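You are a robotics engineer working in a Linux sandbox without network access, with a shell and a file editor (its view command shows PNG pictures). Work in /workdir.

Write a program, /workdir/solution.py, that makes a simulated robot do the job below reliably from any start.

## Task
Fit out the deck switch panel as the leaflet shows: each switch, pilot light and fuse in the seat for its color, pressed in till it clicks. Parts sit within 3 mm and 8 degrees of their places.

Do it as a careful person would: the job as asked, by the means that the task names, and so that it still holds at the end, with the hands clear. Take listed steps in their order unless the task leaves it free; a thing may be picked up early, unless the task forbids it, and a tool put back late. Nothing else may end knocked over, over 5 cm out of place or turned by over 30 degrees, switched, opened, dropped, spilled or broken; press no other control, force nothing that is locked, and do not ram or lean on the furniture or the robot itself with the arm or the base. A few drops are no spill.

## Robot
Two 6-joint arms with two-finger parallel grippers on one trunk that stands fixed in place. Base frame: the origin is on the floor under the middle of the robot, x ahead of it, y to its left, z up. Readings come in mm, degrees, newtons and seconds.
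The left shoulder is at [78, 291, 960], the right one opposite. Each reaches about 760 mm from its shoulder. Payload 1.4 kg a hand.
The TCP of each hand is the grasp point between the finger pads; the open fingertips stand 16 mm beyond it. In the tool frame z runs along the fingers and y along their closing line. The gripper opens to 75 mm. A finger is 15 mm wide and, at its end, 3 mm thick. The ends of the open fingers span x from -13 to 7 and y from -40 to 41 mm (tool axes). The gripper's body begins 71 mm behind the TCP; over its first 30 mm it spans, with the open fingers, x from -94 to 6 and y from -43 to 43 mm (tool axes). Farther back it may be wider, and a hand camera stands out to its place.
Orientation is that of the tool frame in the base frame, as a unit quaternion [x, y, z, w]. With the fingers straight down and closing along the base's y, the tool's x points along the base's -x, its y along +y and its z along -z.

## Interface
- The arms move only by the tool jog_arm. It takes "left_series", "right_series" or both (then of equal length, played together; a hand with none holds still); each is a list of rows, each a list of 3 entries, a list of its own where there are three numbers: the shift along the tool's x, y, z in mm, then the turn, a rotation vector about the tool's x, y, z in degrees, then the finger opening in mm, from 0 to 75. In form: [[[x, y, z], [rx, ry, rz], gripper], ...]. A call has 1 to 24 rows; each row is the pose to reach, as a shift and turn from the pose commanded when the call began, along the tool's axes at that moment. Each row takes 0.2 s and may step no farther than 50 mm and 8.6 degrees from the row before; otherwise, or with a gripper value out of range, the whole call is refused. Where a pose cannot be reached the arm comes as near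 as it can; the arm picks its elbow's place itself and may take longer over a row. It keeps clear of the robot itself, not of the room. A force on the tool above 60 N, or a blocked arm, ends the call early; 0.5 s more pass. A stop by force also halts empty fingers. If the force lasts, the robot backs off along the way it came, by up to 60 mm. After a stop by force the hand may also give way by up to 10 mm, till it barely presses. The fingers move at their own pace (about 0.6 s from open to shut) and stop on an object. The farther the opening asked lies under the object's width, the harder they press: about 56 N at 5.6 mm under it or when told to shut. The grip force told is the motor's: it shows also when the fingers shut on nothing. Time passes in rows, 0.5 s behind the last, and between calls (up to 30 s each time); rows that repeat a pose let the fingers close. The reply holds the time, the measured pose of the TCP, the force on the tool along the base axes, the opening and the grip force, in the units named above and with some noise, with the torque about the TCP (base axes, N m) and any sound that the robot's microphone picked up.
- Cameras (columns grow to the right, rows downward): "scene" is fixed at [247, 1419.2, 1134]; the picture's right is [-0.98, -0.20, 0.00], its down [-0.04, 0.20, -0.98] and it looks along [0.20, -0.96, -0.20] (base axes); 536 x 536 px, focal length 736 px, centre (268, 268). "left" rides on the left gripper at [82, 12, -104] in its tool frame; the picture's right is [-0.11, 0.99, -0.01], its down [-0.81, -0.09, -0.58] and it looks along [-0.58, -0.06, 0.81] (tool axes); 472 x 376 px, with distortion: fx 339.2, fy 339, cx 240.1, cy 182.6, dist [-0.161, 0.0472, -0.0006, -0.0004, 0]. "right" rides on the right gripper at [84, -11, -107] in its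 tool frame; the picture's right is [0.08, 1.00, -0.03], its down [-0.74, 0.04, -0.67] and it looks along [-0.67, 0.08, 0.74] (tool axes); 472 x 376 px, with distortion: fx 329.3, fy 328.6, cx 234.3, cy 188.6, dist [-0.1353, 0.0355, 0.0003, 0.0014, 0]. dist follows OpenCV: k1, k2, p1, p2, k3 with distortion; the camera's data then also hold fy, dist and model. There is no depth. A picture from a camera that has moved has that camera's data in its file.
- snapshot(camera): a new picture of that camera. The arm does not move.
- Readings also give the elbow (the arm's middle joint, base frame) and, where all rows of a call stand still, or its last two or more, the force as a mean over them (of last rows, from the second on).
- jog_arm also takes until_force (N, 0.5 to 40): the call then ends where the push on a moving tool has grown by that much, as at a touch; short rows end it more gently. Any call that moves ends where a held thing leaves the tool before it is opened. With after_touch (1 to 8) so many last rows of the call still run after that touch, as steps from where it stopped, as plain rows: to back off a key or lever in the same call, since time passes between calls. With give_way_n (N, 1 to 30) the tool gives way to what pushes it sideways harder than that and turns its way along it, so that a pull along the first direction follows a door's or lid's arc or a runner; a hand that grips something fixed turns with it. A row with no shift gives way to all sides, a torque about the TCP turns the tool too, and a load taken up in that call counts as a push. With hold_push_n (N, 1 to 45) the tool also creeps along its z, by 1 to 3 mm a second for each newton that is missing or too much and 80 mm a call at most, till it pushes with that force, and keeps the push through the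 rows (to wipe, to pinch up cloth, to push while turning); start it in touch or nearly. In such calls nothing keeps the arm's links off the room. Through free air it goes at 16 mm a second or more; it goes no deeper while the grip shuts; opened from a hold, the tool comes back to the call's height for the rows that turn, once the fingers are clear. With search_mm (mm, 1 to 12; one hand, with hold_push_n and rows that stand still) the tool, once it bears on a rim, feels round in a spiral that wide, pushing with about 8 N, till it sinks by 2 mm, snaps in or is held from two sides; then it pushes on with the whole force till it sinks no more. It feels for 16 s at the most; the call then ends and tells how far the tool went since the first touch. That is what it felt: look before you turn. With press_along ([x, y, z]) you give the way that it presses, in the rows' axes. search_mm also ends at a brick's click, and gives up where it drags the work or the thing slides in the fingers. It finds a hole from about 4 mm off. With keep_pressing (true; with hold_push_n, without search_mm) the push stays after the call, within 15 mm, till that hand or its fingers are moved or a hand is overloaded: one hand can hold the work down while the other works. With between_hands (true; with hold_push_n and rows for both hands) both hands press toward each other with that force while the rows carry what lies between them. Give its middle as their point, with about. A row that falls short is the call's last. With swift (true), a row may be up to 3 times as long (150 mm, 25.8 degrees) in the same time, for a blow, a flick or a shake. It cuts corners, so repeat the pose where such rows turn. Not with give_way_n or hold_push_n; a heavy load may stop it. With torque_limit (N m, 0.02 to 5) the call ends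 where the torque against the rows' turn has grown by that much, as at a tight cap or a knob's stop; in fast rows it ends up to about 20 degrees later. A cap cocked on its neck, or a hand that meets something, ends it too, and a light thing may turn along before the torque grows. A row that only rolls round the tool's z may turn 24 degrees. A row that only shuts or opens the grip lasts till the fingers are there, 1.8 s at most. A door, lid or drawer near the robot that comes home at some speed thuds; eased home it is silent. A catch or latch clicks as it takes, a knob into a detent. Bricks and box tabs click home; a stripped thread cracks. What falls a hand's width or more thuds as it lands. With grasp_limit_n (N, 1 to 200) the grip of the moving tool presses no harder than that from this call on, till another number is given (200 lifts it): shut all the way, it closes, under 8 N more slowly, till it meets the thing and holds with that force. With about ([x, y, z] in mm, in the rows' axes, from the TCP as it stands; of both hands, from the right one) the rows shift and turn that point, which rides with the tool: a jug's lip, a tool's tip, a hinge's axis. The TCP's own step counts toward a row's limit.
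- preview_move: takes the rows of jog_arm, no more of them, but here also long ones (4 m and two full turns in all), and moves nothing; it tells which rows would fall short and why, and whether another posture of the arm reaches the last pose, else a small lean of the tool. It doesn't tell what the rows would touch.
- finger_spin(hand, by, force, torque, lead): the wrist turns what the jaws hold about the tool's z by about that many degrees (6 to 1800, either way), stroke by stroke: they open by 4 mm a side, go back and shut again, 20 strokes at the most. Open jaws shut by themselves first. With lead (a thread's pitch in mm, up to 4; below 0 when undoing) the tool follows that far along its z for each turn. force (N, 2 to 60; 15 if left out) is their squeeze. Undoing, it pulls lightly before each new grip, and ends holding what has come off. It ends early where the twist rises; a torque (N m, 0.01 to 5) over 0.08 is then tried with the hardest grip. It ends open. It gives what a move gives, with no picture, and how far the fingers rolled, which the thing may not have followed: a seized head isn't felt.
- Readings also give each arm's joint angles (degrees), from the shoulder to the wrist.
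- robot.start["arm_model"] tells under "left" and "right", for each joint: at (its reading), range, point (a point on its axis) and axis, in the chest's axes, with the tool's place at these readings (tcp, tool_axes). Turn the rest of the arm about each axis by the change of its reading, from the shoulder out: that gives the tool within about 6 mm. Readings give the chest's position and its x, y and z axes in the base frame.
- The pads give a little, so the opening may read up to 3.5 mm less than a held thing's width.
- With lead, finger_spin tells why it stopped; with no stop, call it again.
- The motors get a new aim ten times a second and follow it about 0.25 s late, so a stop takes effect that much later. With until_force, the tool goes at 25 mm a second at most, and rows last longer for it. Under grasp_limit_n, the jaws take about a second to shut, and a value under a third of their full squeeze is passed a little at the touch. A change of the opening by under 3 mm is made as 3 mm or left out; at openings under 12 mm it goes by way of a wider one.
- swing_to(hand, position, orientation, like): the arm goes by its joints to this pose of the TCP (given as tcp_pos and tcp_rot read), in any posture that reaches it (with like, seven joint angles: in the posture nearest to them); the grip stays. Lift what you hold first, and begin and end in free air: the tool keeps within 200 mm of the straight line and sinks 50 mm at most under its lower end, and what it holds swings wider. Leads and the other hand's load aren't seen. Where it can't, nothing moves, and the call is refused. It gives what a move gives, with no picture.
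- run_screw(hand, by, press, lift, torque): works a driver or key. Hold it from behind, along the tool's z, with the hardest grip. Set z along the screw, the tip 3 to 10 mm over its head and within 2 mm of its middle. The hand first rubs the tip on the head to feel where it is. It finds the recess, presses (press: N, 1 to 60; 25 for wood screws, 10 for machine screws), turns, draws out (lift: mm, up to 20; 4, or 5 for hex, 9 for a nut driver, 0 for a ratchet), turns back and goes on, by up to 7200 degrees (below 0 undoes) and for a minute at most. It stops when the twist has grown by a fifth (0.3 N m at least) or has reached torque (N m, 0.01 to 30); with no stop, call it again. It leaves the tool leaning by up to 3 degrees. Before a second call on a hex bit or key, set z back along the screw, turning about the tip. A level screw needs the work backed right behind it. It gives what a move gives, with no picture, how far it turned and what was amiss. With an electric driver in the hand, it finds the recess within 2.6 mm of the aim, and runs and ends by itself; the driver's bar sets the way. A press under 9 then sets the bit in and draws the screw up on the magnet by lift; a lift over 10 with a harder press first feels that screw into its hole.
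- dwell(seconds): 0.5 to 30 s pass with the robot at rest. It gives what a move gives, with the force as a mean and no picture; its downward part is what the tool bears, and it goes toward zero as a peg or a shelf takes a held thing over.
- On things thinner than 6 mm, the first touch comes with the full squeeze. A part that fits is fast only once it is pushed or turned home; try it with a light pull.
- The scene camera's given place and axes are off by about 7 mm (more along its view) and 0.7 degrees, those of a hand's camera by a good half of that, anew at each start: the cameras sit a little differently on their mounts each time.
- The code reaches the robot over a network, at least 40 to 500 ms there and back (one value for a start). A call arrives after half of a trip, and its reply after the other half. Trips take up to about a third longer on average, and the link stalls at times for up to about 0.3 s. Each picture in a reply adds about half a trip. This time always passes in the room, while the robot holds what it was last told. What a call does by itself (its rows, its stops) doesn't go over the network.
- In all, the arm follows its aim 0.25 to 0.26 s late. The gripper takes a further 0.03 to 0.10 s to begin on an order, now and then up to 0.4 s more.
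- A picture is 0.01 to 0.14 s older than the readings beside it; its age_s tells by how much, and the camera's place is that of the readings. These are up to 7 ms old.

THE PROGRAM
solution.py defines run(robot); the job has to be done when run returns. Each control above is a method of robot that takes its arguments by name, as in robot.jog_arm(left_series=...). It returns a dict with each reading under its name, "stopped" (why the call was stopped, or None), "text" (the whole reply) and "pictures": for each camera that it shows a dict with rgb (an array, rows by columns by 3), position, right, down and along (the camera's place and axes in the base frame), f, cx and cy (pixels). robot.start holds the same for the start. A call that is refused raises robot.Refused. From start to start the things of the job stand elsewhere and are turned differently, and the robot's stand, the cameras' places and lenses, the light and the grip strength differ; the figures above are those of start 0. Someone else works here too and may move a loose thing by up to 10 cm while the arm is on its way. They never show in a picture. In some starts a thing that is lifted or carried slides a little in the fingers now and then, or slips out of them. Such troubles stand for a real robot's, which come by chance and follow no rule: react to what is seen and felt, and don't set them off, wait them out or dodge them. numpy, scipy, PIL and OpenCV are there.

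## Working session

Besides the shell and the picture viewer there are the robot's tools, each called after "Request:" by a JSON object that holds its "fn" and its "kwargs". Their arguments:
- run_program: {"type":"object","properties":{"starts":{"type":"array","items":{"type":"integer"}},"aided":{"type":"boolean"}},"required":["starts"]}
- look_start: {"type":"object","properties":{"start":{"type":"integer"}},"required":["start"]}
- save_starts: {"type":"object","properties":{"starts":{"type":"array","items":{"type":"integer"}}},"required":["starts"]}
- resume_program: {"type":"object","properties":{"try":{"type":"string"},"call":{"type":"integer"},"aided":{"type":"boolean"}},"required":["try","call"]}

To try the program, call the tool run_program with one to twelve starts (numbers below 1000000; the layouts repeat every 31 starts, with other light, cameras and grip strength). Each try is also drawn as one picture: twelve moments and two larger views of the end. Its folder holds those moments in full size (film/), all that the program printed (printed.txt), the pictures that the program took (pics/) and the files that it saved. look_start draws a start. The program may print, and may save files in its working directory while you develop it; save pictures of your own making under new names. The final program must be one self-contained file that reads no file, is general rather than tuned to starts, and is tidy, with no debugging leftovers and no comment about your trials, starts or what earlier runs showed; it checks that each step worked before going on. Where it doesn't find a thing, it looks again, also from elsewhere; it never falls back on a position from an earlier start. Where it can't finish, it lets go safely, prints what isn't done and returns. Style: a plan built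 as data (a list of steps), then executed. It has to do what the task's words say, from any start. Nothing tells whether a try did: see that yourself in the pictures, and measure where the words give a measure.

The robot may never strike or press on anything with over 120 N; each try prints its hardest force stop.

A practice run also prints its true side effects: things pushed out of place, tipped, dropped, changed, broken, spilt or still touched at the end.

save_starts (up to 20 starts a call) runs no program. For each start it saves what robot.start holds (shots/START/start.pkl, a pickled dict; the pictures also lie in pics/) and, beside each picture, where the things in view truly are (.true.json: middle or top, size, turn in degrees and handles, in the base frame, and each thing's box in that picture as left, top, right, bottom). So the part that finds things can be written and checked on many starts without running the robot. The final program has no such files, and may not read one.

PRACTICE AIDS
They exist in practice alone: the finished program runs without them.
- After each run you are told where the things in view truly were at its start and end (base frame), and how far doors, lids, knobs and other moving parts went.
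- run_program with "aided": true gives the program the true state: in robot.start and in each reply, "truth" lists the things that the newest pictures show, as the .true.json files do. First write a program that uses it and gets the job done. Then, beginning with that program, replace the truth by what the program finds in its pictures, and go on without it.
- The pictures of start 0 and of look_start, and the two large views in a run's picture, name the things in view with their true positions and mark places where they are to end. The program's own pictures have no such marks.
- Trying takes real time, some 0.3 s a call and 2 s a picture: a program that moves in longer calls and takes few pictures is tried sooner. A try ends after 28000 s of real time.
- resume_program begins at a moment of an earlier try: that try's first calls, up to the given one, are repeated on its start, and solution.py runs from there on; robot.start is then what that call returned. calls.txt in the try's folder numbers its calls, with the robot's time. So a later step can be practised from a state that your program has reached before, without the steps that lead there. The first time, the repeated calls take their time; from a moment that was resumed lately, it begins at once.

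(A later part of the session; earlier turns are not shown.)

Request:
{"fn": "run_program", "kwargs": {"starts": [124,131,133,134,135,137,138,139,140,141,142,143]}}

```text
start 124: the program ran to its end; ended at 1664 s after 916 calls; force stops 0; side effects: none; picture: runs/032_start124/film.png
truly, at the start (base frame, mm): rocker switch middle [506.0, 458.0, 762.0], turned -120.0 degrees; pilot light middle [388.0, -318.0, 764.0], turned 148.0 degrees; fuse middle [498.0, -135.0, 769.0], turned 100.0 degrees; rocker switch middle [540.0, 400.0, 762.0], turned 75.0 degrees; pilot light middle [375.0, -238.0, 764.0], turned 132.0 degrees; fuse middle [557.0, -125.0, 769.0], turned -76.0 degrees; rocker switch middle [377.0, 490.0, 762.0], turned -101.0 degrees; pilot light middle [447.0, -308.0, 764.0], turned -94.0 degrees; fuse middle [570.0, -204.0, 769.0], turned -80.0 degrees; rocker switch middle [357.0, 418.0, 762.0], turned -106.0 degrees; pilot light middle [419.0, -149.0, 764.0], turned -66.0 degrees; fuse middle [512.0, -214.0, 769.0], turned -80.0 degrees; rocker switch middle [509.0, 538.0, 762.0], turned 86.0 degrees; pilot light middle [433.0, -228.0, 764.0], turned -104.0 degrees; fuse middle [526.0, -294.0, 769.0], turned 100.0 degrees; rocker switch middle [423.0, 328.0, 762.0], turned -73.0 degrees
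truly, at the end (base frame, mm): rocker switch middle [483.0, 191.0, 791.0], turned -84.0 degrees; pilot light middle [527.0, 246.0, 792.0], turned -148.0 degrees; fuse middle [570.0, 251.0, 802.0], turned 96.0 degrees; rocker switch middle [478.0, 241.0, 791.0], turned 96.0 degrees; pilot light middle [532.0, 196.0, 792.0], turned -180.0 degrees; fuse middle [575.0, 201.0, 802.0], turned -84.0 degrees; rocker switch middle [499.0, 40.0, 791.0], turned -84.0 degrees; pilot light middle [538.0, 146.0, 792.0], turned -58.0 degrees; fuse middle [580.0, 151.0, 802.0], turned -84.0 degrees; rocker switch middle [504.0, -10.0, 791.0], turned -84.0 degrees; pilot light middle [553.0, -5.0, 792.0], turned -44.0 degrees; fuse middle [586.0, 100.0, 803.0], turned -84.0 degrees; rocker switch middle [488.0, 141.0, 791.0], turned 96.0 degrees; pilot light middle [548.0, 45.0, 792.0], turned -94.0 degrees; fuse middle [591.0, 49.0, 803.0], turned 96.0 degrees; rocker switch middle [493.0, 91.0, 791.0], turned -84.0 degrees
real 1593 s cpu 66

start 131: the program ran to its end; ended at 1506 s after 922 calls; force stops 0; side effects: none; picture: runs/032_start131/film.png
truly, at the start (base frame, mm): rocker switch middle [407.0, 316.0, 757.0], turned -147.0 degrees; pilot light middle [357.0, -355.0, 759.0], turned -37.0 degrees; fuse middle [536.0, -207.0, 763.0], turned 91.0 degrees; rocker switch middle [589.0, 249.0, 757.0], turned 103.0 degrees; pilot light middle [356.0, -209.0, 759.0], turned 71.0 degrees; fuse middle [484.0, -354.0, 763.0], turned -89.0 degrees; rocker switch middle [474.0, 407.0, 757.0], turned -116.0 degrees; pilot light middle [410.0, -282.0, 759.0], turned 37.0 degrees; fuse middle [537.0, -281.0, 763.0], turned -89.0 degrees; rocker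 switch middle [379.0, 231.0, 757.0], turned -67.0 degrees; pilot light middle [356.0, -282.0, 759.0], turned 167.0 degrees; fuse middle [483.0, -281.0, 763.0], turned -89.0 degrees; rocker switch middle [497.0, 248.0, 757.0], turned -61.0 degrees; pilot light middle [409.0, -209.0, 759.0], turned -171.0 degrees; fuse middle [482.0, -208.0, 763.0], turned 91.0 degrees; rocker switch middle [609.0, 334.0, 757.0], turned 82.0 degrees
truly, at the end (base frame, mm): rocker switch middle [516.0, 105.0, 783.0], turned -96.0 degrees; pilot light middle [556.0, 55.0, 785.0], turned 7.0 degrees; fuse middle [604.0, 142.0, 794.0], turned 84.0 degrees; rocker switch middle [521.0, 151.0, 783.0], turned 84.0 degrees; pilot light middle [561.0, 100.0, 785.0], turned 100.0 degrees; fuse middle [600.0, 96.0, 794.0], turned -96.0 degrees; rocker switch middle [501.0, -31.0, 783.0], turned -96.0 degrees; pilot light middle [566.0, 146.0, 785.0], turned 77.0 degrees; fuse middle [595.0, 51.0, 794.0], turned -96.0 degrees; rocker switch middle [506.0, 14.0, 783.0], turned -96.0 degrees; pilot light middle [551.0, 9.0, 785.0], turned -165.0 degrees; fuse middle [590.0, 5.0, 794.0], turned -96.0 degrees; rocker switch middle [511.0, 60.0, 783.0], turned -96.0 degrees; pilot light middle [546.0, -36.0, 785.0], turned -164.0 degrees; fuse middle [585.0, -40.0, 794.0], turned 84.0 degrees; rocker switch middle [497.0, -77.0, 783.0], turned 84.0 degrees
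real 1453 s cpu 74

start 133: the program ran to its end; ended at 1853 s after 1047 calls; force stops 0; side effects: none; picture: runs/032_start133/film.png
truly, at the start (base frame, mm): rocker switch middle [671.0, 309.0, 749.0], turned -57.0 degrees; pilot light middle [397.0, -254.0, 751.0], turned 73.0 degrees; fuse middle [582.0, -253.0, 755.0], turned 90.0 degrees; rocker switch middle [365.0, 314.0, 749.0], turned -78.0 degrees; pilot light middle [397.0, -329.0, 751.0], turned 37.0 degrees; fuse middle [527.0, -328.0, 755.0], turned -90.0 degrees; rocker switch middle [342.0, 441.0, 749.0], turned -125.0 degrees; pilot light middle [452.0, -329.0, 751.0], turned 76.0 degrees; fuse middle [527.0, -178.0, 755.0], turned -90.0 degrees; rocker switch middle [583.0, 391.0, 749.0], turned 91.0 degrees; pilot light middle [452.0, -253.0, 751.0], turned 131.0 degrees; fuse middle [582.0, -328.0, 755.0], turned 90.0 degrees; rocker switch middle [473.0, 329.0, 749.0], turned -54.0 degrees; pilot light middle [451.0, -178.0, 751.0], turned -63.0 degrees; fuse middle [527.0, -253.0, 755.0], turned -93.0 degrees; rocker switch middle [534.0, 488.0, 749.0], turned 115.0 degrees
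truly, at the end (base frame, mm): rocker switch middle [515.0, 175.0, 776.0], turned -85.0 degrees; pilot light middle [557.0, 226.0, 778.0], turned 133.0 degrees; fuse middle [597.0, 229.0, 787.0], turned 95.0 degrees; rocker switch middle [511.0, 222.0, 776.0], turned -85.0 degrees; pilot light middle [574.0, 38.0, 778.0], turned 72.0 degrees; fuse middle [601.0, 183.0, 787.0], turned -85.0 degrees; rocker switch middle [528.0, 34.0, 776.0], turned -85.0 degrees; pilot light middle [565.0, 132.0, 778.0], turned 111.0 degrees; fuse middle [606.0, 135.0, 787.0], turned -85.0 degrees; rocker switch middle [532.0, -13.0, 776.0], turned 95.0 degrees; pilot light middle [578.0, -9.0, 778.0], turned 166.0 degrees; fuse middle [610.0, 88.0, 787.0], turned 95.0 degrees; rocker switch middle [519.0, 128.0, 776.0], turned -85.0 degrees; pilot light middle [561.0, 179.0, 778.0], turned -28.0 degrees; fuse middle [614.0, 41.0, 787.0], turned -85.0 degrees; rocker switch middle [524.0, 81.0, 776.0], turned 95.0 degrees
real 1829 s cpu 105

start 134: the program ran to its end; ended at 2226 s after 1109 calls; force stops 2, the hardest at 60 N; side effects: none; picture: runs/032_start134/film.png
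truly, at the start (base frame, mm): rocker switch middle [533.0, 271.0, 750.0], turned -121.0 degrees; pilot light middle [382.0, -357.0, 752.0], turned -65.0 degrees; fuse middle [532.0, -242.0, 756.0], turned -102.0 degrees; rocker switch middle [458.0, 357.0, 750.0], turned -72.0 degrees; pilot light middle [331.0, -347.0, 752.0], turned 55.0 degrees; fuse middle [504.0, -382.0, 756.0], turned -101.0 degrees; rocker switch middle [595.0, 398.0, 750.0], turned -130.0 degrees; pilot light middle [359.0, -207.0, 752.0], turned -176.0 degrees; fuse middle [481.0, -231.0, 756.0], turned 79.0 degrees; rocker switch middle [410.0, 189.0, 750.0], turned -115.0 degrees; pilot light middle [345.0, -277.0, 752.0], turned 99.0 degrees; fuse middle [453.0, -371.0, 756.0], turned -101.0 degrees; rocker switch middle [627.0, 197.0, 750.0], turned -98.0 degrees; pilot light middle [397.0, -287.0, 752.0], turned -175.0 degrees; fuse middle [467.0, -301.0, 756.0], turned 79.0 degrees; rocker switch middle [632.0, 259.0, 750.0], turned -100.0 degrees
truly, at the end (base frame, mm): rocker switch middle [547.0, 80.0, 776.0], turned -96.0 degrees; pilot light middle [586.0, 31.0, 778.0], turned -20.0 degrees; fuse middle [634.0, 115.0, 787.0], turned -96.0 degrees; rocker switch middle [552.0, 125.0, 776.0], turned -96.0 degrees; pilot light middle [591.0, 75.0, 778.0], turned 28.0 degrees; fuse middle [629.0, 71.0, 787.0], turned -96.0 degrees; rocker switch middle [533.0, -54.0, 776.0], turned -96.0 degrees; pilot light middle [596.0, 120.0, 778.0], turned -138.0 degrees; fuse middle [624.0, 27.0, 787.0], turned 84.0 degrees; rocker switch middle [537.0, -9.0, 776.0], turned -96.0 degrees; pilot light middle [581.0, -14.0, 778.0], turned 125.0 degrees; fuse middle [619.0, -18.0, 786.0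], turned -96.0 degrees; rocker switch middle [542.0, 35.0, 776.0], turned -96.0 degrees; pilot light middle [576.0, -58.0, 778.0], turned -152.0 degrees; fuse middle [614.0, -63.0, 786.0], turned 84.0 degrees; rocker switch middle [528.0, -98.0, 776.0], turned -96.0 degrees
real 2065 s cpu 98

start 135: the program ran to its end; ended at 1624 s after 938 calls; force stops 0; side effects: none; picture: runs/032_start135/film.png
truly, at the start (base frame, mm): rocker switch middle [463.0, 353.0, 751.0], turned -108.0 degrees; pilot light middle [455.0, -223.0, 753.0], turned -164.0 degrees; fuse middle [647.0, -197.0, 757.0], turned -60.0 degrees; rocker switch middle [439.0, 459.0, 751.0], turned -126.0 degrees; pilot light middle [491.0, -286.0, 753.0], turned -12.0 degrees; fuse middle [683.0, -260.0, 757.0], turned 120.0 degrees; rocker switch middle [523.0, 299.0, 751.0], turned 73.0 degrees; pilot light middle [501.0, -196.0, 753.0], turned 27.0 degrees; fuse middle [600.0, -223.0, 757.0], turned 116.0 degrees; rocker switch middle [352.0, 280.0, 751.0], turned -80.0 degrees; pilot light middle [574.0, -322.0, 753.0], turned -111.0 degrees; fuse middle [564.0, -160.0, 757.0], turned -60.0 degrees; rocker switch middle [441.0, 261.0, 751.0], turned -50.0 degrees; pilot light middle [537.0, -259.0, 753.0], turned 93.0 degrees; fuse middle [610.0, -134.0, 757.0], turned -60.0 degrees; rocker switch middle [626.0, 434.0, 751.0], turned 117.0 degrees
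truly, at the end (base frame, mm): rocker switch middle [511.0, 202.0, 777.0], turned -89.0 degrees; fuse middle [595.0, 158.0, 787.0], turned 91.0 degrees; rocker switch middle [512.0, 111.0, 777.0], turned 91.0 degrees; pilot light middle [557.0, 112.0, 778.0], turned 58.0 degrees; fuse middle [596.0, 113.0, 787.0], turned 91.0 degrees; rocker switch middle [513.0, 66.0, 777.0], turned -89.0 degrees; pilot light middle [559.0, -25.0, 778.0], turned -91.0 degrees; fuse middle [596.0, 67.0, 787.0], turned -89.0 degrees; rocker switch middle [514.0, 20.0, 777.0], turned -89.0 degrees; pilot light middle [558.0, 21.0, 778.0], turned 129.0 degrees; fuse middle [597.0, 22.0, 787.0], turned -89.0 degrees; rocker switch middle [514.0, -25.0, 777.0], turned 91.0 degrees; pilot light middle [558.0, 66.0, 778.0], turned -101.0 degrees; fuse middle [598.0, -24.0, 788.0], turned 91.0 degrees; parts block middle [571.0, -242.0, 744.0], turned -60.0 degrees
real 1596 s cpu 63

start 137: the program ran to its end; ended at 2123 s after 1034 calls; force stops 0; side effects: none; picture: runs/032_start137/film.png
truly, at the start (base frame, mm): rocker switch middle [668.0, 433.0, 758.0], turned -76.0 degrees; pilot light middle [422.0, -305.0, 760.0], turned 160.0 degrees; fuse middle [608.0, -221.0, 765.0], turned 92.0 degrees; rocker switch middle [346.0, 436.0, 758.0], turned -104.0 degrees; pilot light middle [478.0, -303.0, 760.0], turned -159.0 degrees; fuse middle [555.0, -300.0, 765.0], turned -88.0 degrees; rocker switch middle [483.0, 490.0, 758.0], turned -123.0 degrees; pilot light middle [416.0, -152.0, 760.0], turned -82.0 degrees; fuse middle [549.0, -147.0, 765.0], turned -88.0 degrees; rocker switch middle [541.0, 418.0, 758.0], turned -93.0 degrees; pilot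 light middle [475.0, -227.0, 760.0], turned 108.0 degrees; fuse middle [605.0, -145.0, 765.0], turned -87.0 degrees; rocker switch middle [376.0, 351.0, 758.0], turned -58.0 degrees; pilot light middle [419.0, -229.0, 760.0], turned 108.0 degrees; fuse middle [552.0, -224.0, 765.0], turned 92.0 degrees; rocker switch middle [513.0, 345.0, 758.0], turned -122.0 degrees
truly, at the end (base frame, mm): rocker switch middle [514.0, 194.0, 786.0], turned -86.0 degrees; pilot light middle [564.0, 150.0, 787.0], turned -167.0 degrees; fuse middle [598.0, 248.0, 797.0], turned 94.0 degrees; rocker switch middle [511.0, 242.0, 786.0], turned -86.0 degrees; pilot light middle [571.0, 54.0, 787.0], turned -137.0 degrees; fuse middle [602.0, 201.0, 797.0], turned -86.0 degrees; rocker switch middle [525.0, 51.0, 786.0], turned -86.0 degrees; pilot light middle [558.0, 245.0, 787.0], turned -55.0 degrees; fuse middle [605.0, 153.0, 797.0], turned -86.0 degrees; rocker switch middle [521.0, 98.0, 786.0], turned -86.0 degrees; pilot light middle [575.0, 6.0, 787.0], turned 132.0 degrees; fuse middle [609.0, 105.0, 797.0], turned -86.0 degrees; rocker switch middle [518.0, 146.0, 786.0], turned -86.0 degrees; pilot light middle [561.0, 197.0, 787.0], turned 147.0 degrees; fuse middle [612.0, 57.0, 797.0], turned 94.0 degrees; rocker switch middle [528.0, 3.0, 786.0], turned -86.0 degrees
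real 1995 s cpu 73

start 138: the program ran to its end; ended at 2032 s after 959 calls; force stops 1, the hardest at 60 N; side effects: none; picture: runs/032_start138/film.png
truly, at the start (base frame, mm): rocker switch middle [592.0, 491.0, 753.0], turned 62.0 degrees; pilot light middle [473.0, -216.0, 756.0], turned -177.0 degrees; fuse middle [552.0, -219.0, 760.0], turned -93.0 degrees; rocker switch middle [318.0, 370.0, 753.0], turned -114.0 degrees; pilot light middle [476.0, -136.0, 756.0], turned -123.0 degrees; fuse middle [610.0, -222.0, 760.0], turned 87.0 degrees; rocker switch middle [521.0, 400.0, 753.0], turned 103.0 degrees; pilot light middle [414.0, -213.0, 756.0], turned -161.0 degrees; fuse middle [607.0, -302.0, 760.0], turned -93.0 degrees; rocker switch middle [374.0, 286.0, 753.0], turned -123.0 degrees; pilot light middle [411.0, -292.0, 756.0], turned 56.0 degrees; fuse middle [556.0, -140.0, 760.0], turned -89.0 degrees; rocker switch middle [377.0, 425.0, 753.0], turned -83.0 degrees; pilot light middle [418.0, -134.0, 756.0], turned -81.0 degrees; fuse middle [614.0, -143.0, 760.0], turned 84.0 degrees; rocker switch middle [593.0, 374.0, 753.0], turned -94.0 degrees
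truly, at the end (base frame, mm): rocker switch middle [496.0, 180.0, 782.0], turned 94.0 degrees; pilot light middle [548.0, 133.0, 784.0], turned -134.0 degrees; fuse middle [584.0, 235.0, 794.0], turned -87.0 degrees; rocker switch middle [493.0, 230.0, 782.0], turned -86.0 degrees; pilot light middle [554.0, 34.0, 784.0], turned -105.0 degrees; fuse middle [587.0, 185.0, 794.0], turned 94.0 degrees; rocker switch middle [505.0, 31.0, 782.0], turned 94.0 degrees; pilot light middle [542.0, 233.0, 784.0], turned -104.0 degrees; fuse middle [590.0, 136.0, 794.0], turned -87.0 degrees; rocker switch middle [502.0, 81.0, 782.0], turned -86.0 degrees; pilot light middle [551.0, 84.0, 784.0], turned 99.0 degrees; fuse middle [593.0, 86.0, 794.0], turned -87.0 degrees; rocker switch middle [499.0, 130.0, 782.0], turned -86.0 degrees; pilot light middle [545.0, 183.0, 784.0], turned -57.0 degrees; fuse middle [599.0, -13.0, 794.0], turned 94.0 degrees; rocker switch middle [508.0, -19.0, 782.0], turned -86.0 degrees
real 1857 s cpu 68

start 139: the program ran to its end; ended at 1837 s after 939 calls; force stops 0; side effects: none; picture: runs/032_start139/film.png
truly, at the start (base frame, mm): rocker switch middle [559.0, 298.0, 765.0], turned 98.0 degrees; pilot light middle [436.0, -208.0, 767.0], turned 127.0 degrees; fuse middle [549.0, -266.0, 771.0], turned 59.0 degrees; rocker switch middle [469.0, 279.0, 765.0], turned 127.0 degrees; pilot light middle [403.0, -273.0, 767.0], turned -156.0 degrees; fuse middle [597.0, -291.0, 771.0], turned 63.0 degrees; rocker switch middle [565.0, 218.0, 765.0], turned -66.0 degrees; pilot light middle [484.0, -233.0, 767.0], turned 117.0 degrees; fuse middle [564.0, -356.0, 771.0], turned -117.0 degrees; rocker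 switch middle [613.0, 443.0, 765.0], turned 91.0 degrees; pilot light middle [369.0, -338.0, 767.0], turned -93.0 degrees; fuse middle [516.0, -331.0, 771.0], turned 63.0 degrees; rocker switch middle [649.0, 309.0, 765.0], turned 73.0 degrees; pilot light middle [451.0, -298.0, 767.0], turned 69.0 degrees; fuse middle [482.0, -396.0, 771.0], turned 59.0 degrees; rocker switch middle [483.0, 458.0, 765.0], turned -131.0 degrees
truly, at the end (base frame, mm): rocker switch middle [550.0, 134.0, 791.0], turned 86.0 degrees; pilot light middle [595.0, 130.0, 793.0], turned 157.0 degrees; fuse middle [633.0, 127.0, 802.0], turned 86.0 degrees; rocker switch middle [546.0, 88.0, 791.0], turned 86.0 degrees; pilot light middle [591.0, 84.0, 793.0], turned -116.0 degrees; fuse middle [630.0, 81.0, 802.0], turned 86.0 degrees; rocker switch middle [543.0, 42.0, 791.0], turned -95.0 degrees; pilot light middle [588.0, 39.0, 793.0], turned 118.0 degrees; fuse middle [627.0, 36.0, 802.0], turned -94.0 degrees; rocker switch middle [539.0, -4.0, 791.0], turned 85.0 degrees; pilot light middle [584.0, -7.0, 793.0], turned -54.0 degrees; fuse middle [623.0, -10.0, 802.0], turned 86.0 degrees; rocker switch middle [536.0, -50.0, 791.0], turned 86.0 degrees; pilot light middle [581.0, -53.0, 793.0], turned 94.0 degrees; fuse middle [616.0, -102.0, 802.0], turned 86.0 degrees; rocker switch middle [532.0, -95.0, 791.0], turned -94.0 degrees
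real 1739 s cpu 69

start 140: the program ran to its end; ended at 1691 s after 933 calls; force stops 2, the hardest at 60 N; side effects: none; picture: runs/032_start140/film.png
truly, at the start (base frame, mm): rocker switch middle [583.0, 462.0, 762.0], turned -153.0 degrees; pilot light middle [379.0, -384.0, 764.0], turned 174.0 degrees; fuse middle [516.0, -387.0, 768.0], turned -88.0 degrees; rocker switch middle [525.0, 371.0, 762.0], turned 122.0 degrees; pilot light middle [381.0, -305.0, 764.0], turned 71.0 degrees; fuse middle [578.0, -232.0, 768.0], turned -88.0 degrees; rocker switch middle [492.0, 282.0, 762.0], turned 88.0 degrees; pilot light middle [437.0, -385.0, 764.0], turned 64.0 degrees; fuse middle [518.0, -309.0, 768.0], turned -92.0 degrees; rocker switch middle [597.0, 358.0, 762.0], turned -130.0 degrees; pilot light middle [441.0, -228.0, 764.0], turned 6.0 degrees; fuse middle [575.0, -310.0, 768.0], turned -92.0 degrees; rocker switch middle [420.0, 460.0, 762.0], turned -121.0 degrees; pilot light middle [439.0, -307.0, 764.0], turned 160.0 degrees; fuse middle [520.0, -230.0, 768.0], turned 88.0 degrees; rocker switch middle [598.0, 303.0, 762.0], turned -102.0 degrees
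truly, at the end (base frame, mm): rocker switch middle [533.0, 106.0, 790.0], turned 84.0 degrees; pilot light middle [586.0, 150.0, 792.0], turned -119.0 degrees; fuse middle [628.0, 145.0, 801.0], turned -96.0 degrees; rocker switch middle [538.0, 155.0, 790.0], turned 84.0 degrees; pilot light middle [581.0, 101.0, 792.0], turned 101.0 degrees; fuse middle [623.0, 97.0, 801.0], turned -96.0 degrees; rocker switch middle [528.0, 57.0, 790.0], turned 84.0 degrees; pilot light middle [576.0, 52.0, 792.0], turned 119.0 degrees; fuse middle [618.0, 48.0, 801.0], turned -96.0 degrees; rocker switch middle [512.0, -90.0, 790.0], turned -96.0 degrees; pilot light middle [560.0, -95.0, 792.0], turned 14.0 degrees; fuse middle [613.0, -2.0, 801.0], turned -96.0 degrees; rocker switch middle [518.0, -41.0, 790.0], turned -96.0 degrees; pilot light middle [566.0, -46.0, 792.0], turned -175.0 degrees; fuse middle [607.0, -51.0, 801.0], turned 84.0 degrees; rocker switch middle [523.0, 8.0, 790.0], turned -96.0 degrees
real 1629 s cpu 67

start 141: the program ran to its end; ended at 1524 s after 912 calls; force stops 0; side effects: none; picture: runs/032_start141/film.png
truly, at the start (base frame, mm): rocker switch middle [461.0, 361.0, 755.0], turned 83.0 degrees; pilot light middle [489.0, -291.0, 757.0], turned 98.0 degrees; fuse middle [523.0, -198.0, 761.0], turned 115.0 degrees; rocker switch middle [448.0, 455.0, 755.0], turned -127.0 degrees; pilot light middle [472.0, -376.0, 757.0], turned 77.0 degrees; fuse middle [570.0, -176.0, 761.0], turned 115.0 degrees; rocker switch middle [493.0, 258.0, 755.0], turned -107.0 degrees; fuse middle [599.0, -240.0, 761.0], turned 115.0 degrees; rocker switch middle [613.0, 336.0, 755.0], turned 49.0 degrees; pilot light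 middle [518.0, -354.0, 757.0], turned -155.0 degrees; fuse middle [553.0, -261.0, 761.0], turned 113.0 degrees; rocker switch middle [571.0, 407.0, 755.0], turned -116.0 degrees; pilot light middle [460.0, -227.0, 757.0], turned 69.0 degrees; fuse middle [582.0, -325.0, 761.0], turned 116.0 degrees; rocker switch middle [372.0, 411.0, 755.0], turned -76.0 degrees; pilot light middle [413.0, -249.0, 757.0], turned 20.0 degrees
truly, at the end (base frame, mm): rocker switch middle [510.0, 179.0, 780.0], turned 91.0 degrees; pilot light middle [555.0, 92.0, 781.0], turned 146.0 degrees; fuse middle [591.0, 181.0, 790.0], turned 91.0 degrees; rocker switch middle [511.0, 135.0, 780.0], turned -89.0 degrees; pilot light middle [557.0, 4.0, 781.0], turned 123.0 degrees; fuse middle [592.0, 137.0, 790.0], turned 91.0 degrees; rocker switch middle [512.0, 91.0, 780.0], turned -89.0 degrees; pilot light middle [553.0, 180.0, 781.0], turned -176.0 degrees; fuse middle [592.0, 93.0, 790.0], turned 91.0 degrees; rocker switch middle [515.0, -40.0, 780.0], turned 91.0 degrees; pilot light middle [558.0, -40.0, 781.0], turned -122.0 degrees; fuse middle [593.0, 49.0, 790.0], turned 91.0 degrees; rocker switch middle [514.0, 4.0, 780.0], turned -89.0 degrees; pilot light middle [554.0, 136.0, 781.0], turned 102.0 degrees; fuse middle [594.0, 5.0, 790.0], turned 91.0 degrees; rocker switch middle [513.0, 48.0, 780.0], turned -89.0 degrees
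real 1465 s cpu 60

start 142: the program ran to its end; ended at 2541 s after 1365 calls; force stops 0; side effects: none; picture: runs/032_start142/film.png
truly, at the start (base frame, mm): rocker switch middle [473.0, 264.0, 761.0], turned -83.0 degrees; pilot light middle [382.0, -242.0, 763.0], turned 39.0 degrees; fuse middle [500.0, -402.0, 768.0], turned -94.0 degrees; rocker switch middle [504.0, 434.0, 761.0], turned -116.0 degrees; pilot light middle [370.0, -392.0, 763.0], turned -130.0 degrees; fuse middle [511.0, -252.0, 768.0], turned -94.0 degrees; rocker switch middle [538.0, 376.0, 761.0], turned 101.0 degrees; pilot light middle [376.0, -317.0, 763.0], turned 121.0 degrees; fuse middle [505.0, -327.0, 768.0], turned -96.0 degrees; rocker switch middle [629.0, 418.0, 761.0], turned 65.0 degrees; pilot light middle [436.0, -246.0, 763.0], turned -25.0 degrees; fuse middle [560.0, -331.0, 768.0], turned -94.0 degrees; rocker switch middle [565.0, 295.0, 761.0], turned 77.0 degrees; pilot light middle [425.0, -396.0, 763.0], turned -163.0 degrees; fuse middle [554.0, -406.0, 768.0], turned -94.0 degrees; rocker switch middle [375.0, 211.0, 761.0], turned 58.0 degrees
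truly, at the end (base frame, mm): rocker switch middle [542.0, 162.0, 788.0], turned -94.0 degrees; pilot light middle [588.0, 159.0, 790.0], turned 75.0 degrees; rocker switch middle [539.0, 115.0, 788.0], turned -94.0 degrees; pilot light middle [585.0, 112.0, 790.0], turned -75.0 degrees; fuse middle [625.0, 110.0, 799.0], turned -94.0 degrees; rocker switch middle [536.0, 68.0, 788.0], turned 87.0 degrees; pilot light middle [582.0, 65.0, 790.0], turned 164.0 degrees; fuse middle [622.0, 63.0, 799.0], turned -94.0 degrees; rocker switch middle [527.0, -73.0, 788.0], turned 86.0 degrees; pilot light middle [573.0, -76.0, 790.0], turned -11.0 degrees; fuse middle [619.0, 16.0, 799.0], turned -94.0 degrees; rocker switch middle [530.0, -26.0, 788.0], turned 86.0 degrees; pilot light middle [576.0, -29.0, 790.0], turned -124.0 degrees; fuse middle [616.0, -32.0, 799.0], turned -94.0 degrees; rocker switch middle [533.0, 21.0, 788.0], turned 86.0 degrees; pilot light middle [579.0, 18.0, 790.0], turned 124.0 degrees
not done: blue fuse in seat 1
real 2302 s cpu 148

start 143: the program ran to its end; ended at 4858 s after 2175 calls; force stops 0; side effects: none; picture: runs/032_start143/film.png
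truly, at the start (base frame, mm): rocker switch middle [699.0, 345.0, 754.0], turned 120.0 degrees; pilot light middle [417.0, -336.0, 757.0], turned -165.0 degrees; fuse middle [615.0, -345.0, 761.0], turned 109.0 degrees; rocker switch middle [406.0, 255.0, 754.0], turned -49.0 degrees; pilot light middle [444.0, -247.0, 757.0], turned 144.0 degrees; fuse middle [563.0, -363.0, 761.0], turned -71.0 degrees; rocker switch middle [691.0, 238.0, 754.0], turned 60.0 degrees; pilot light middle [442.0, -406.0, 757.0], turned -54.0 degrees; fuse middle [590.0, -275.0, 761.0], turned -71.0 degrees; rocker switch middle [523.0, 252.0, 754.0], turned 122.0 degrees; pilot light middle [493.0, -388.0, 757.0], turned 102.0 degrees; fuse middle [514.0, -223.0, 761.0], turned -71.0 degrees; rocker switch middle [417.0, 429.0, 754.0], turned 108.0 degrees; pilot light middle [393.0, -265.0, 757.0], turned 136.0 degrees; fuse middle [539.0, -293.0, 761.0], turned 109.0 degrees; rocker switch middle [610.0, 366.0, 754.0], turned -116.0 degrees
truly, at the end (base frame, mm): rocker switch middle [744.0, 264.0, 754.0], turned 121.0 degrees; pilot light middle [587.0, 157.0, 783.0], turned -115.0 degrees; fuse middle [627.0, 155.0, 792.0], turned 87.0 degrees; rocker switch middle [542.0, 160.0, 781.0], turned -93.0 degrees; pilot light middle [577.0, -29.0, 783.0], turned 180.0 degrees; fuse middle [624.0, 108.0, 792.0], turned -93.0 degrees; rocker switch middle [531.0, -27.0, 781.0], turned 87.0 degrees; pilot light middle [582.0, 64.0, 783.0], turned 2.0 degrees; fuse middle [622.0, 62.0, 792.0], turned -93.0 degrees; rocker switch middle [534.0, 20.0, 781.0], turned 87.0 degrees; pilot light middle [574.0, -76.0, 783.0], turned 134.0 degrees; fuse middle [619.0, 15.0, 792.0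], turned -93.0 degrees; rocker switch middle [537.0, 67.0, 781.0], turned 87.0 degrees; pilot light middle [585.0, 111.0, 783.0], turned 179.0 degrees; fuse middle [614.0, -77.0, 792.0], turned 87.0 degrees; rocker switch middle [529.0, -73.0, 781.0], turned -93.0 degrees
not done: black switch in seat 2
real 4427 s cpu 869
```

```bash
cd /workdir && ls && ls runs 2>/dev/null | tail -15; cat ev.sh tr.sh; wc -l src/*.py
```

```text
__pycache__
build.py
cal.pkl
camu.py
crop.py
ct.py
dev.py
ent.py
ev.sh
exp
fr.pkl
held.pkl
kin.py
layouts.pkl
mo.pkl
mont.py
old
parts.pkl
pics
pics.py
plot.py
runs
sg.pkl
sg2.pkl
sh.py
shots
solution.py
src
src_029
src_030
src_032
start0
sub.py
t10.py
t11.py
t12.py
t13.py
t14.py
t15.py
t16.py
t17.py
t18.py
t19.py
t20.py
t21.py
t22.py
t23.py
t24.py
t25.py
t26.py
t27.py
t28.py
t29.py
t30.py
t31.py
t32.py
t33.py
t34.py
t4.py
t40.py
t41.py
t42.py
t43.py
t44.py
t45.py
t46.py
t47.py
t48.py
t49.py
t5.py
t50.py
t51.py
t52.py
t53.py
t54.py
t55.py
t56.py
t57.py
t58.py
t59.py
t6.py
t7.py
t8.py
t9.py
tr.sh
v
031_start4
031_start5
031_start9
032_start124
032_start131
032_start133
032_start134
032_start135
032_start137
032_start138
032_start139
032_start140
032_start141
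032_start142
032_start143
#!/bin/bash
grep -E '!!|glimpse|^#[0-9]+ [a-z]+ (fuse|light|switch)' runs/$1/trace.txt | awk -v a=${2:-0} -v b=${3:-99999} '{n=substr($1,2)+0} n>=a && n<=b' | grep -v 'SETBACK injected' | sed -E 's/\.0([,)])/\1/g; s/([0-9]{2})\.[0-9]? /\1 /g; s/([0-9]{2})\.[0-9 ]?\]/\1]/g; s/\[ ?-?0\. +-?0\. +90\] //; s/False/F/g; s/True/T/g; s/, /,/g; s/ +/ /g; s/(\([^()]*\),\([^()]*\)),.*/\1/; s/; the commanded.*//' | cut -c1-${4:-130}
#!/bin/bash
awk -v a=$2 -v b=$3 '{n=substr($1,2)+0} n>=a && n<=b' /workdir/runs/$1/trace.txt | grep -v -E "${4:-found}" | cut -c1-${5:-130}
  156 src/a_base.py
  239 src/b_vision.py
   66 src/c_shapes.py
  155 src/d_calib.py
  207 src/e_arm.py
  215 src/f_parts.py
  282 src/h_bench.py
  152 src/i_cell.py
   96 src/j_search.py
  247 src/k_carry.py
  124 src/z_main.py
 1939 total
```

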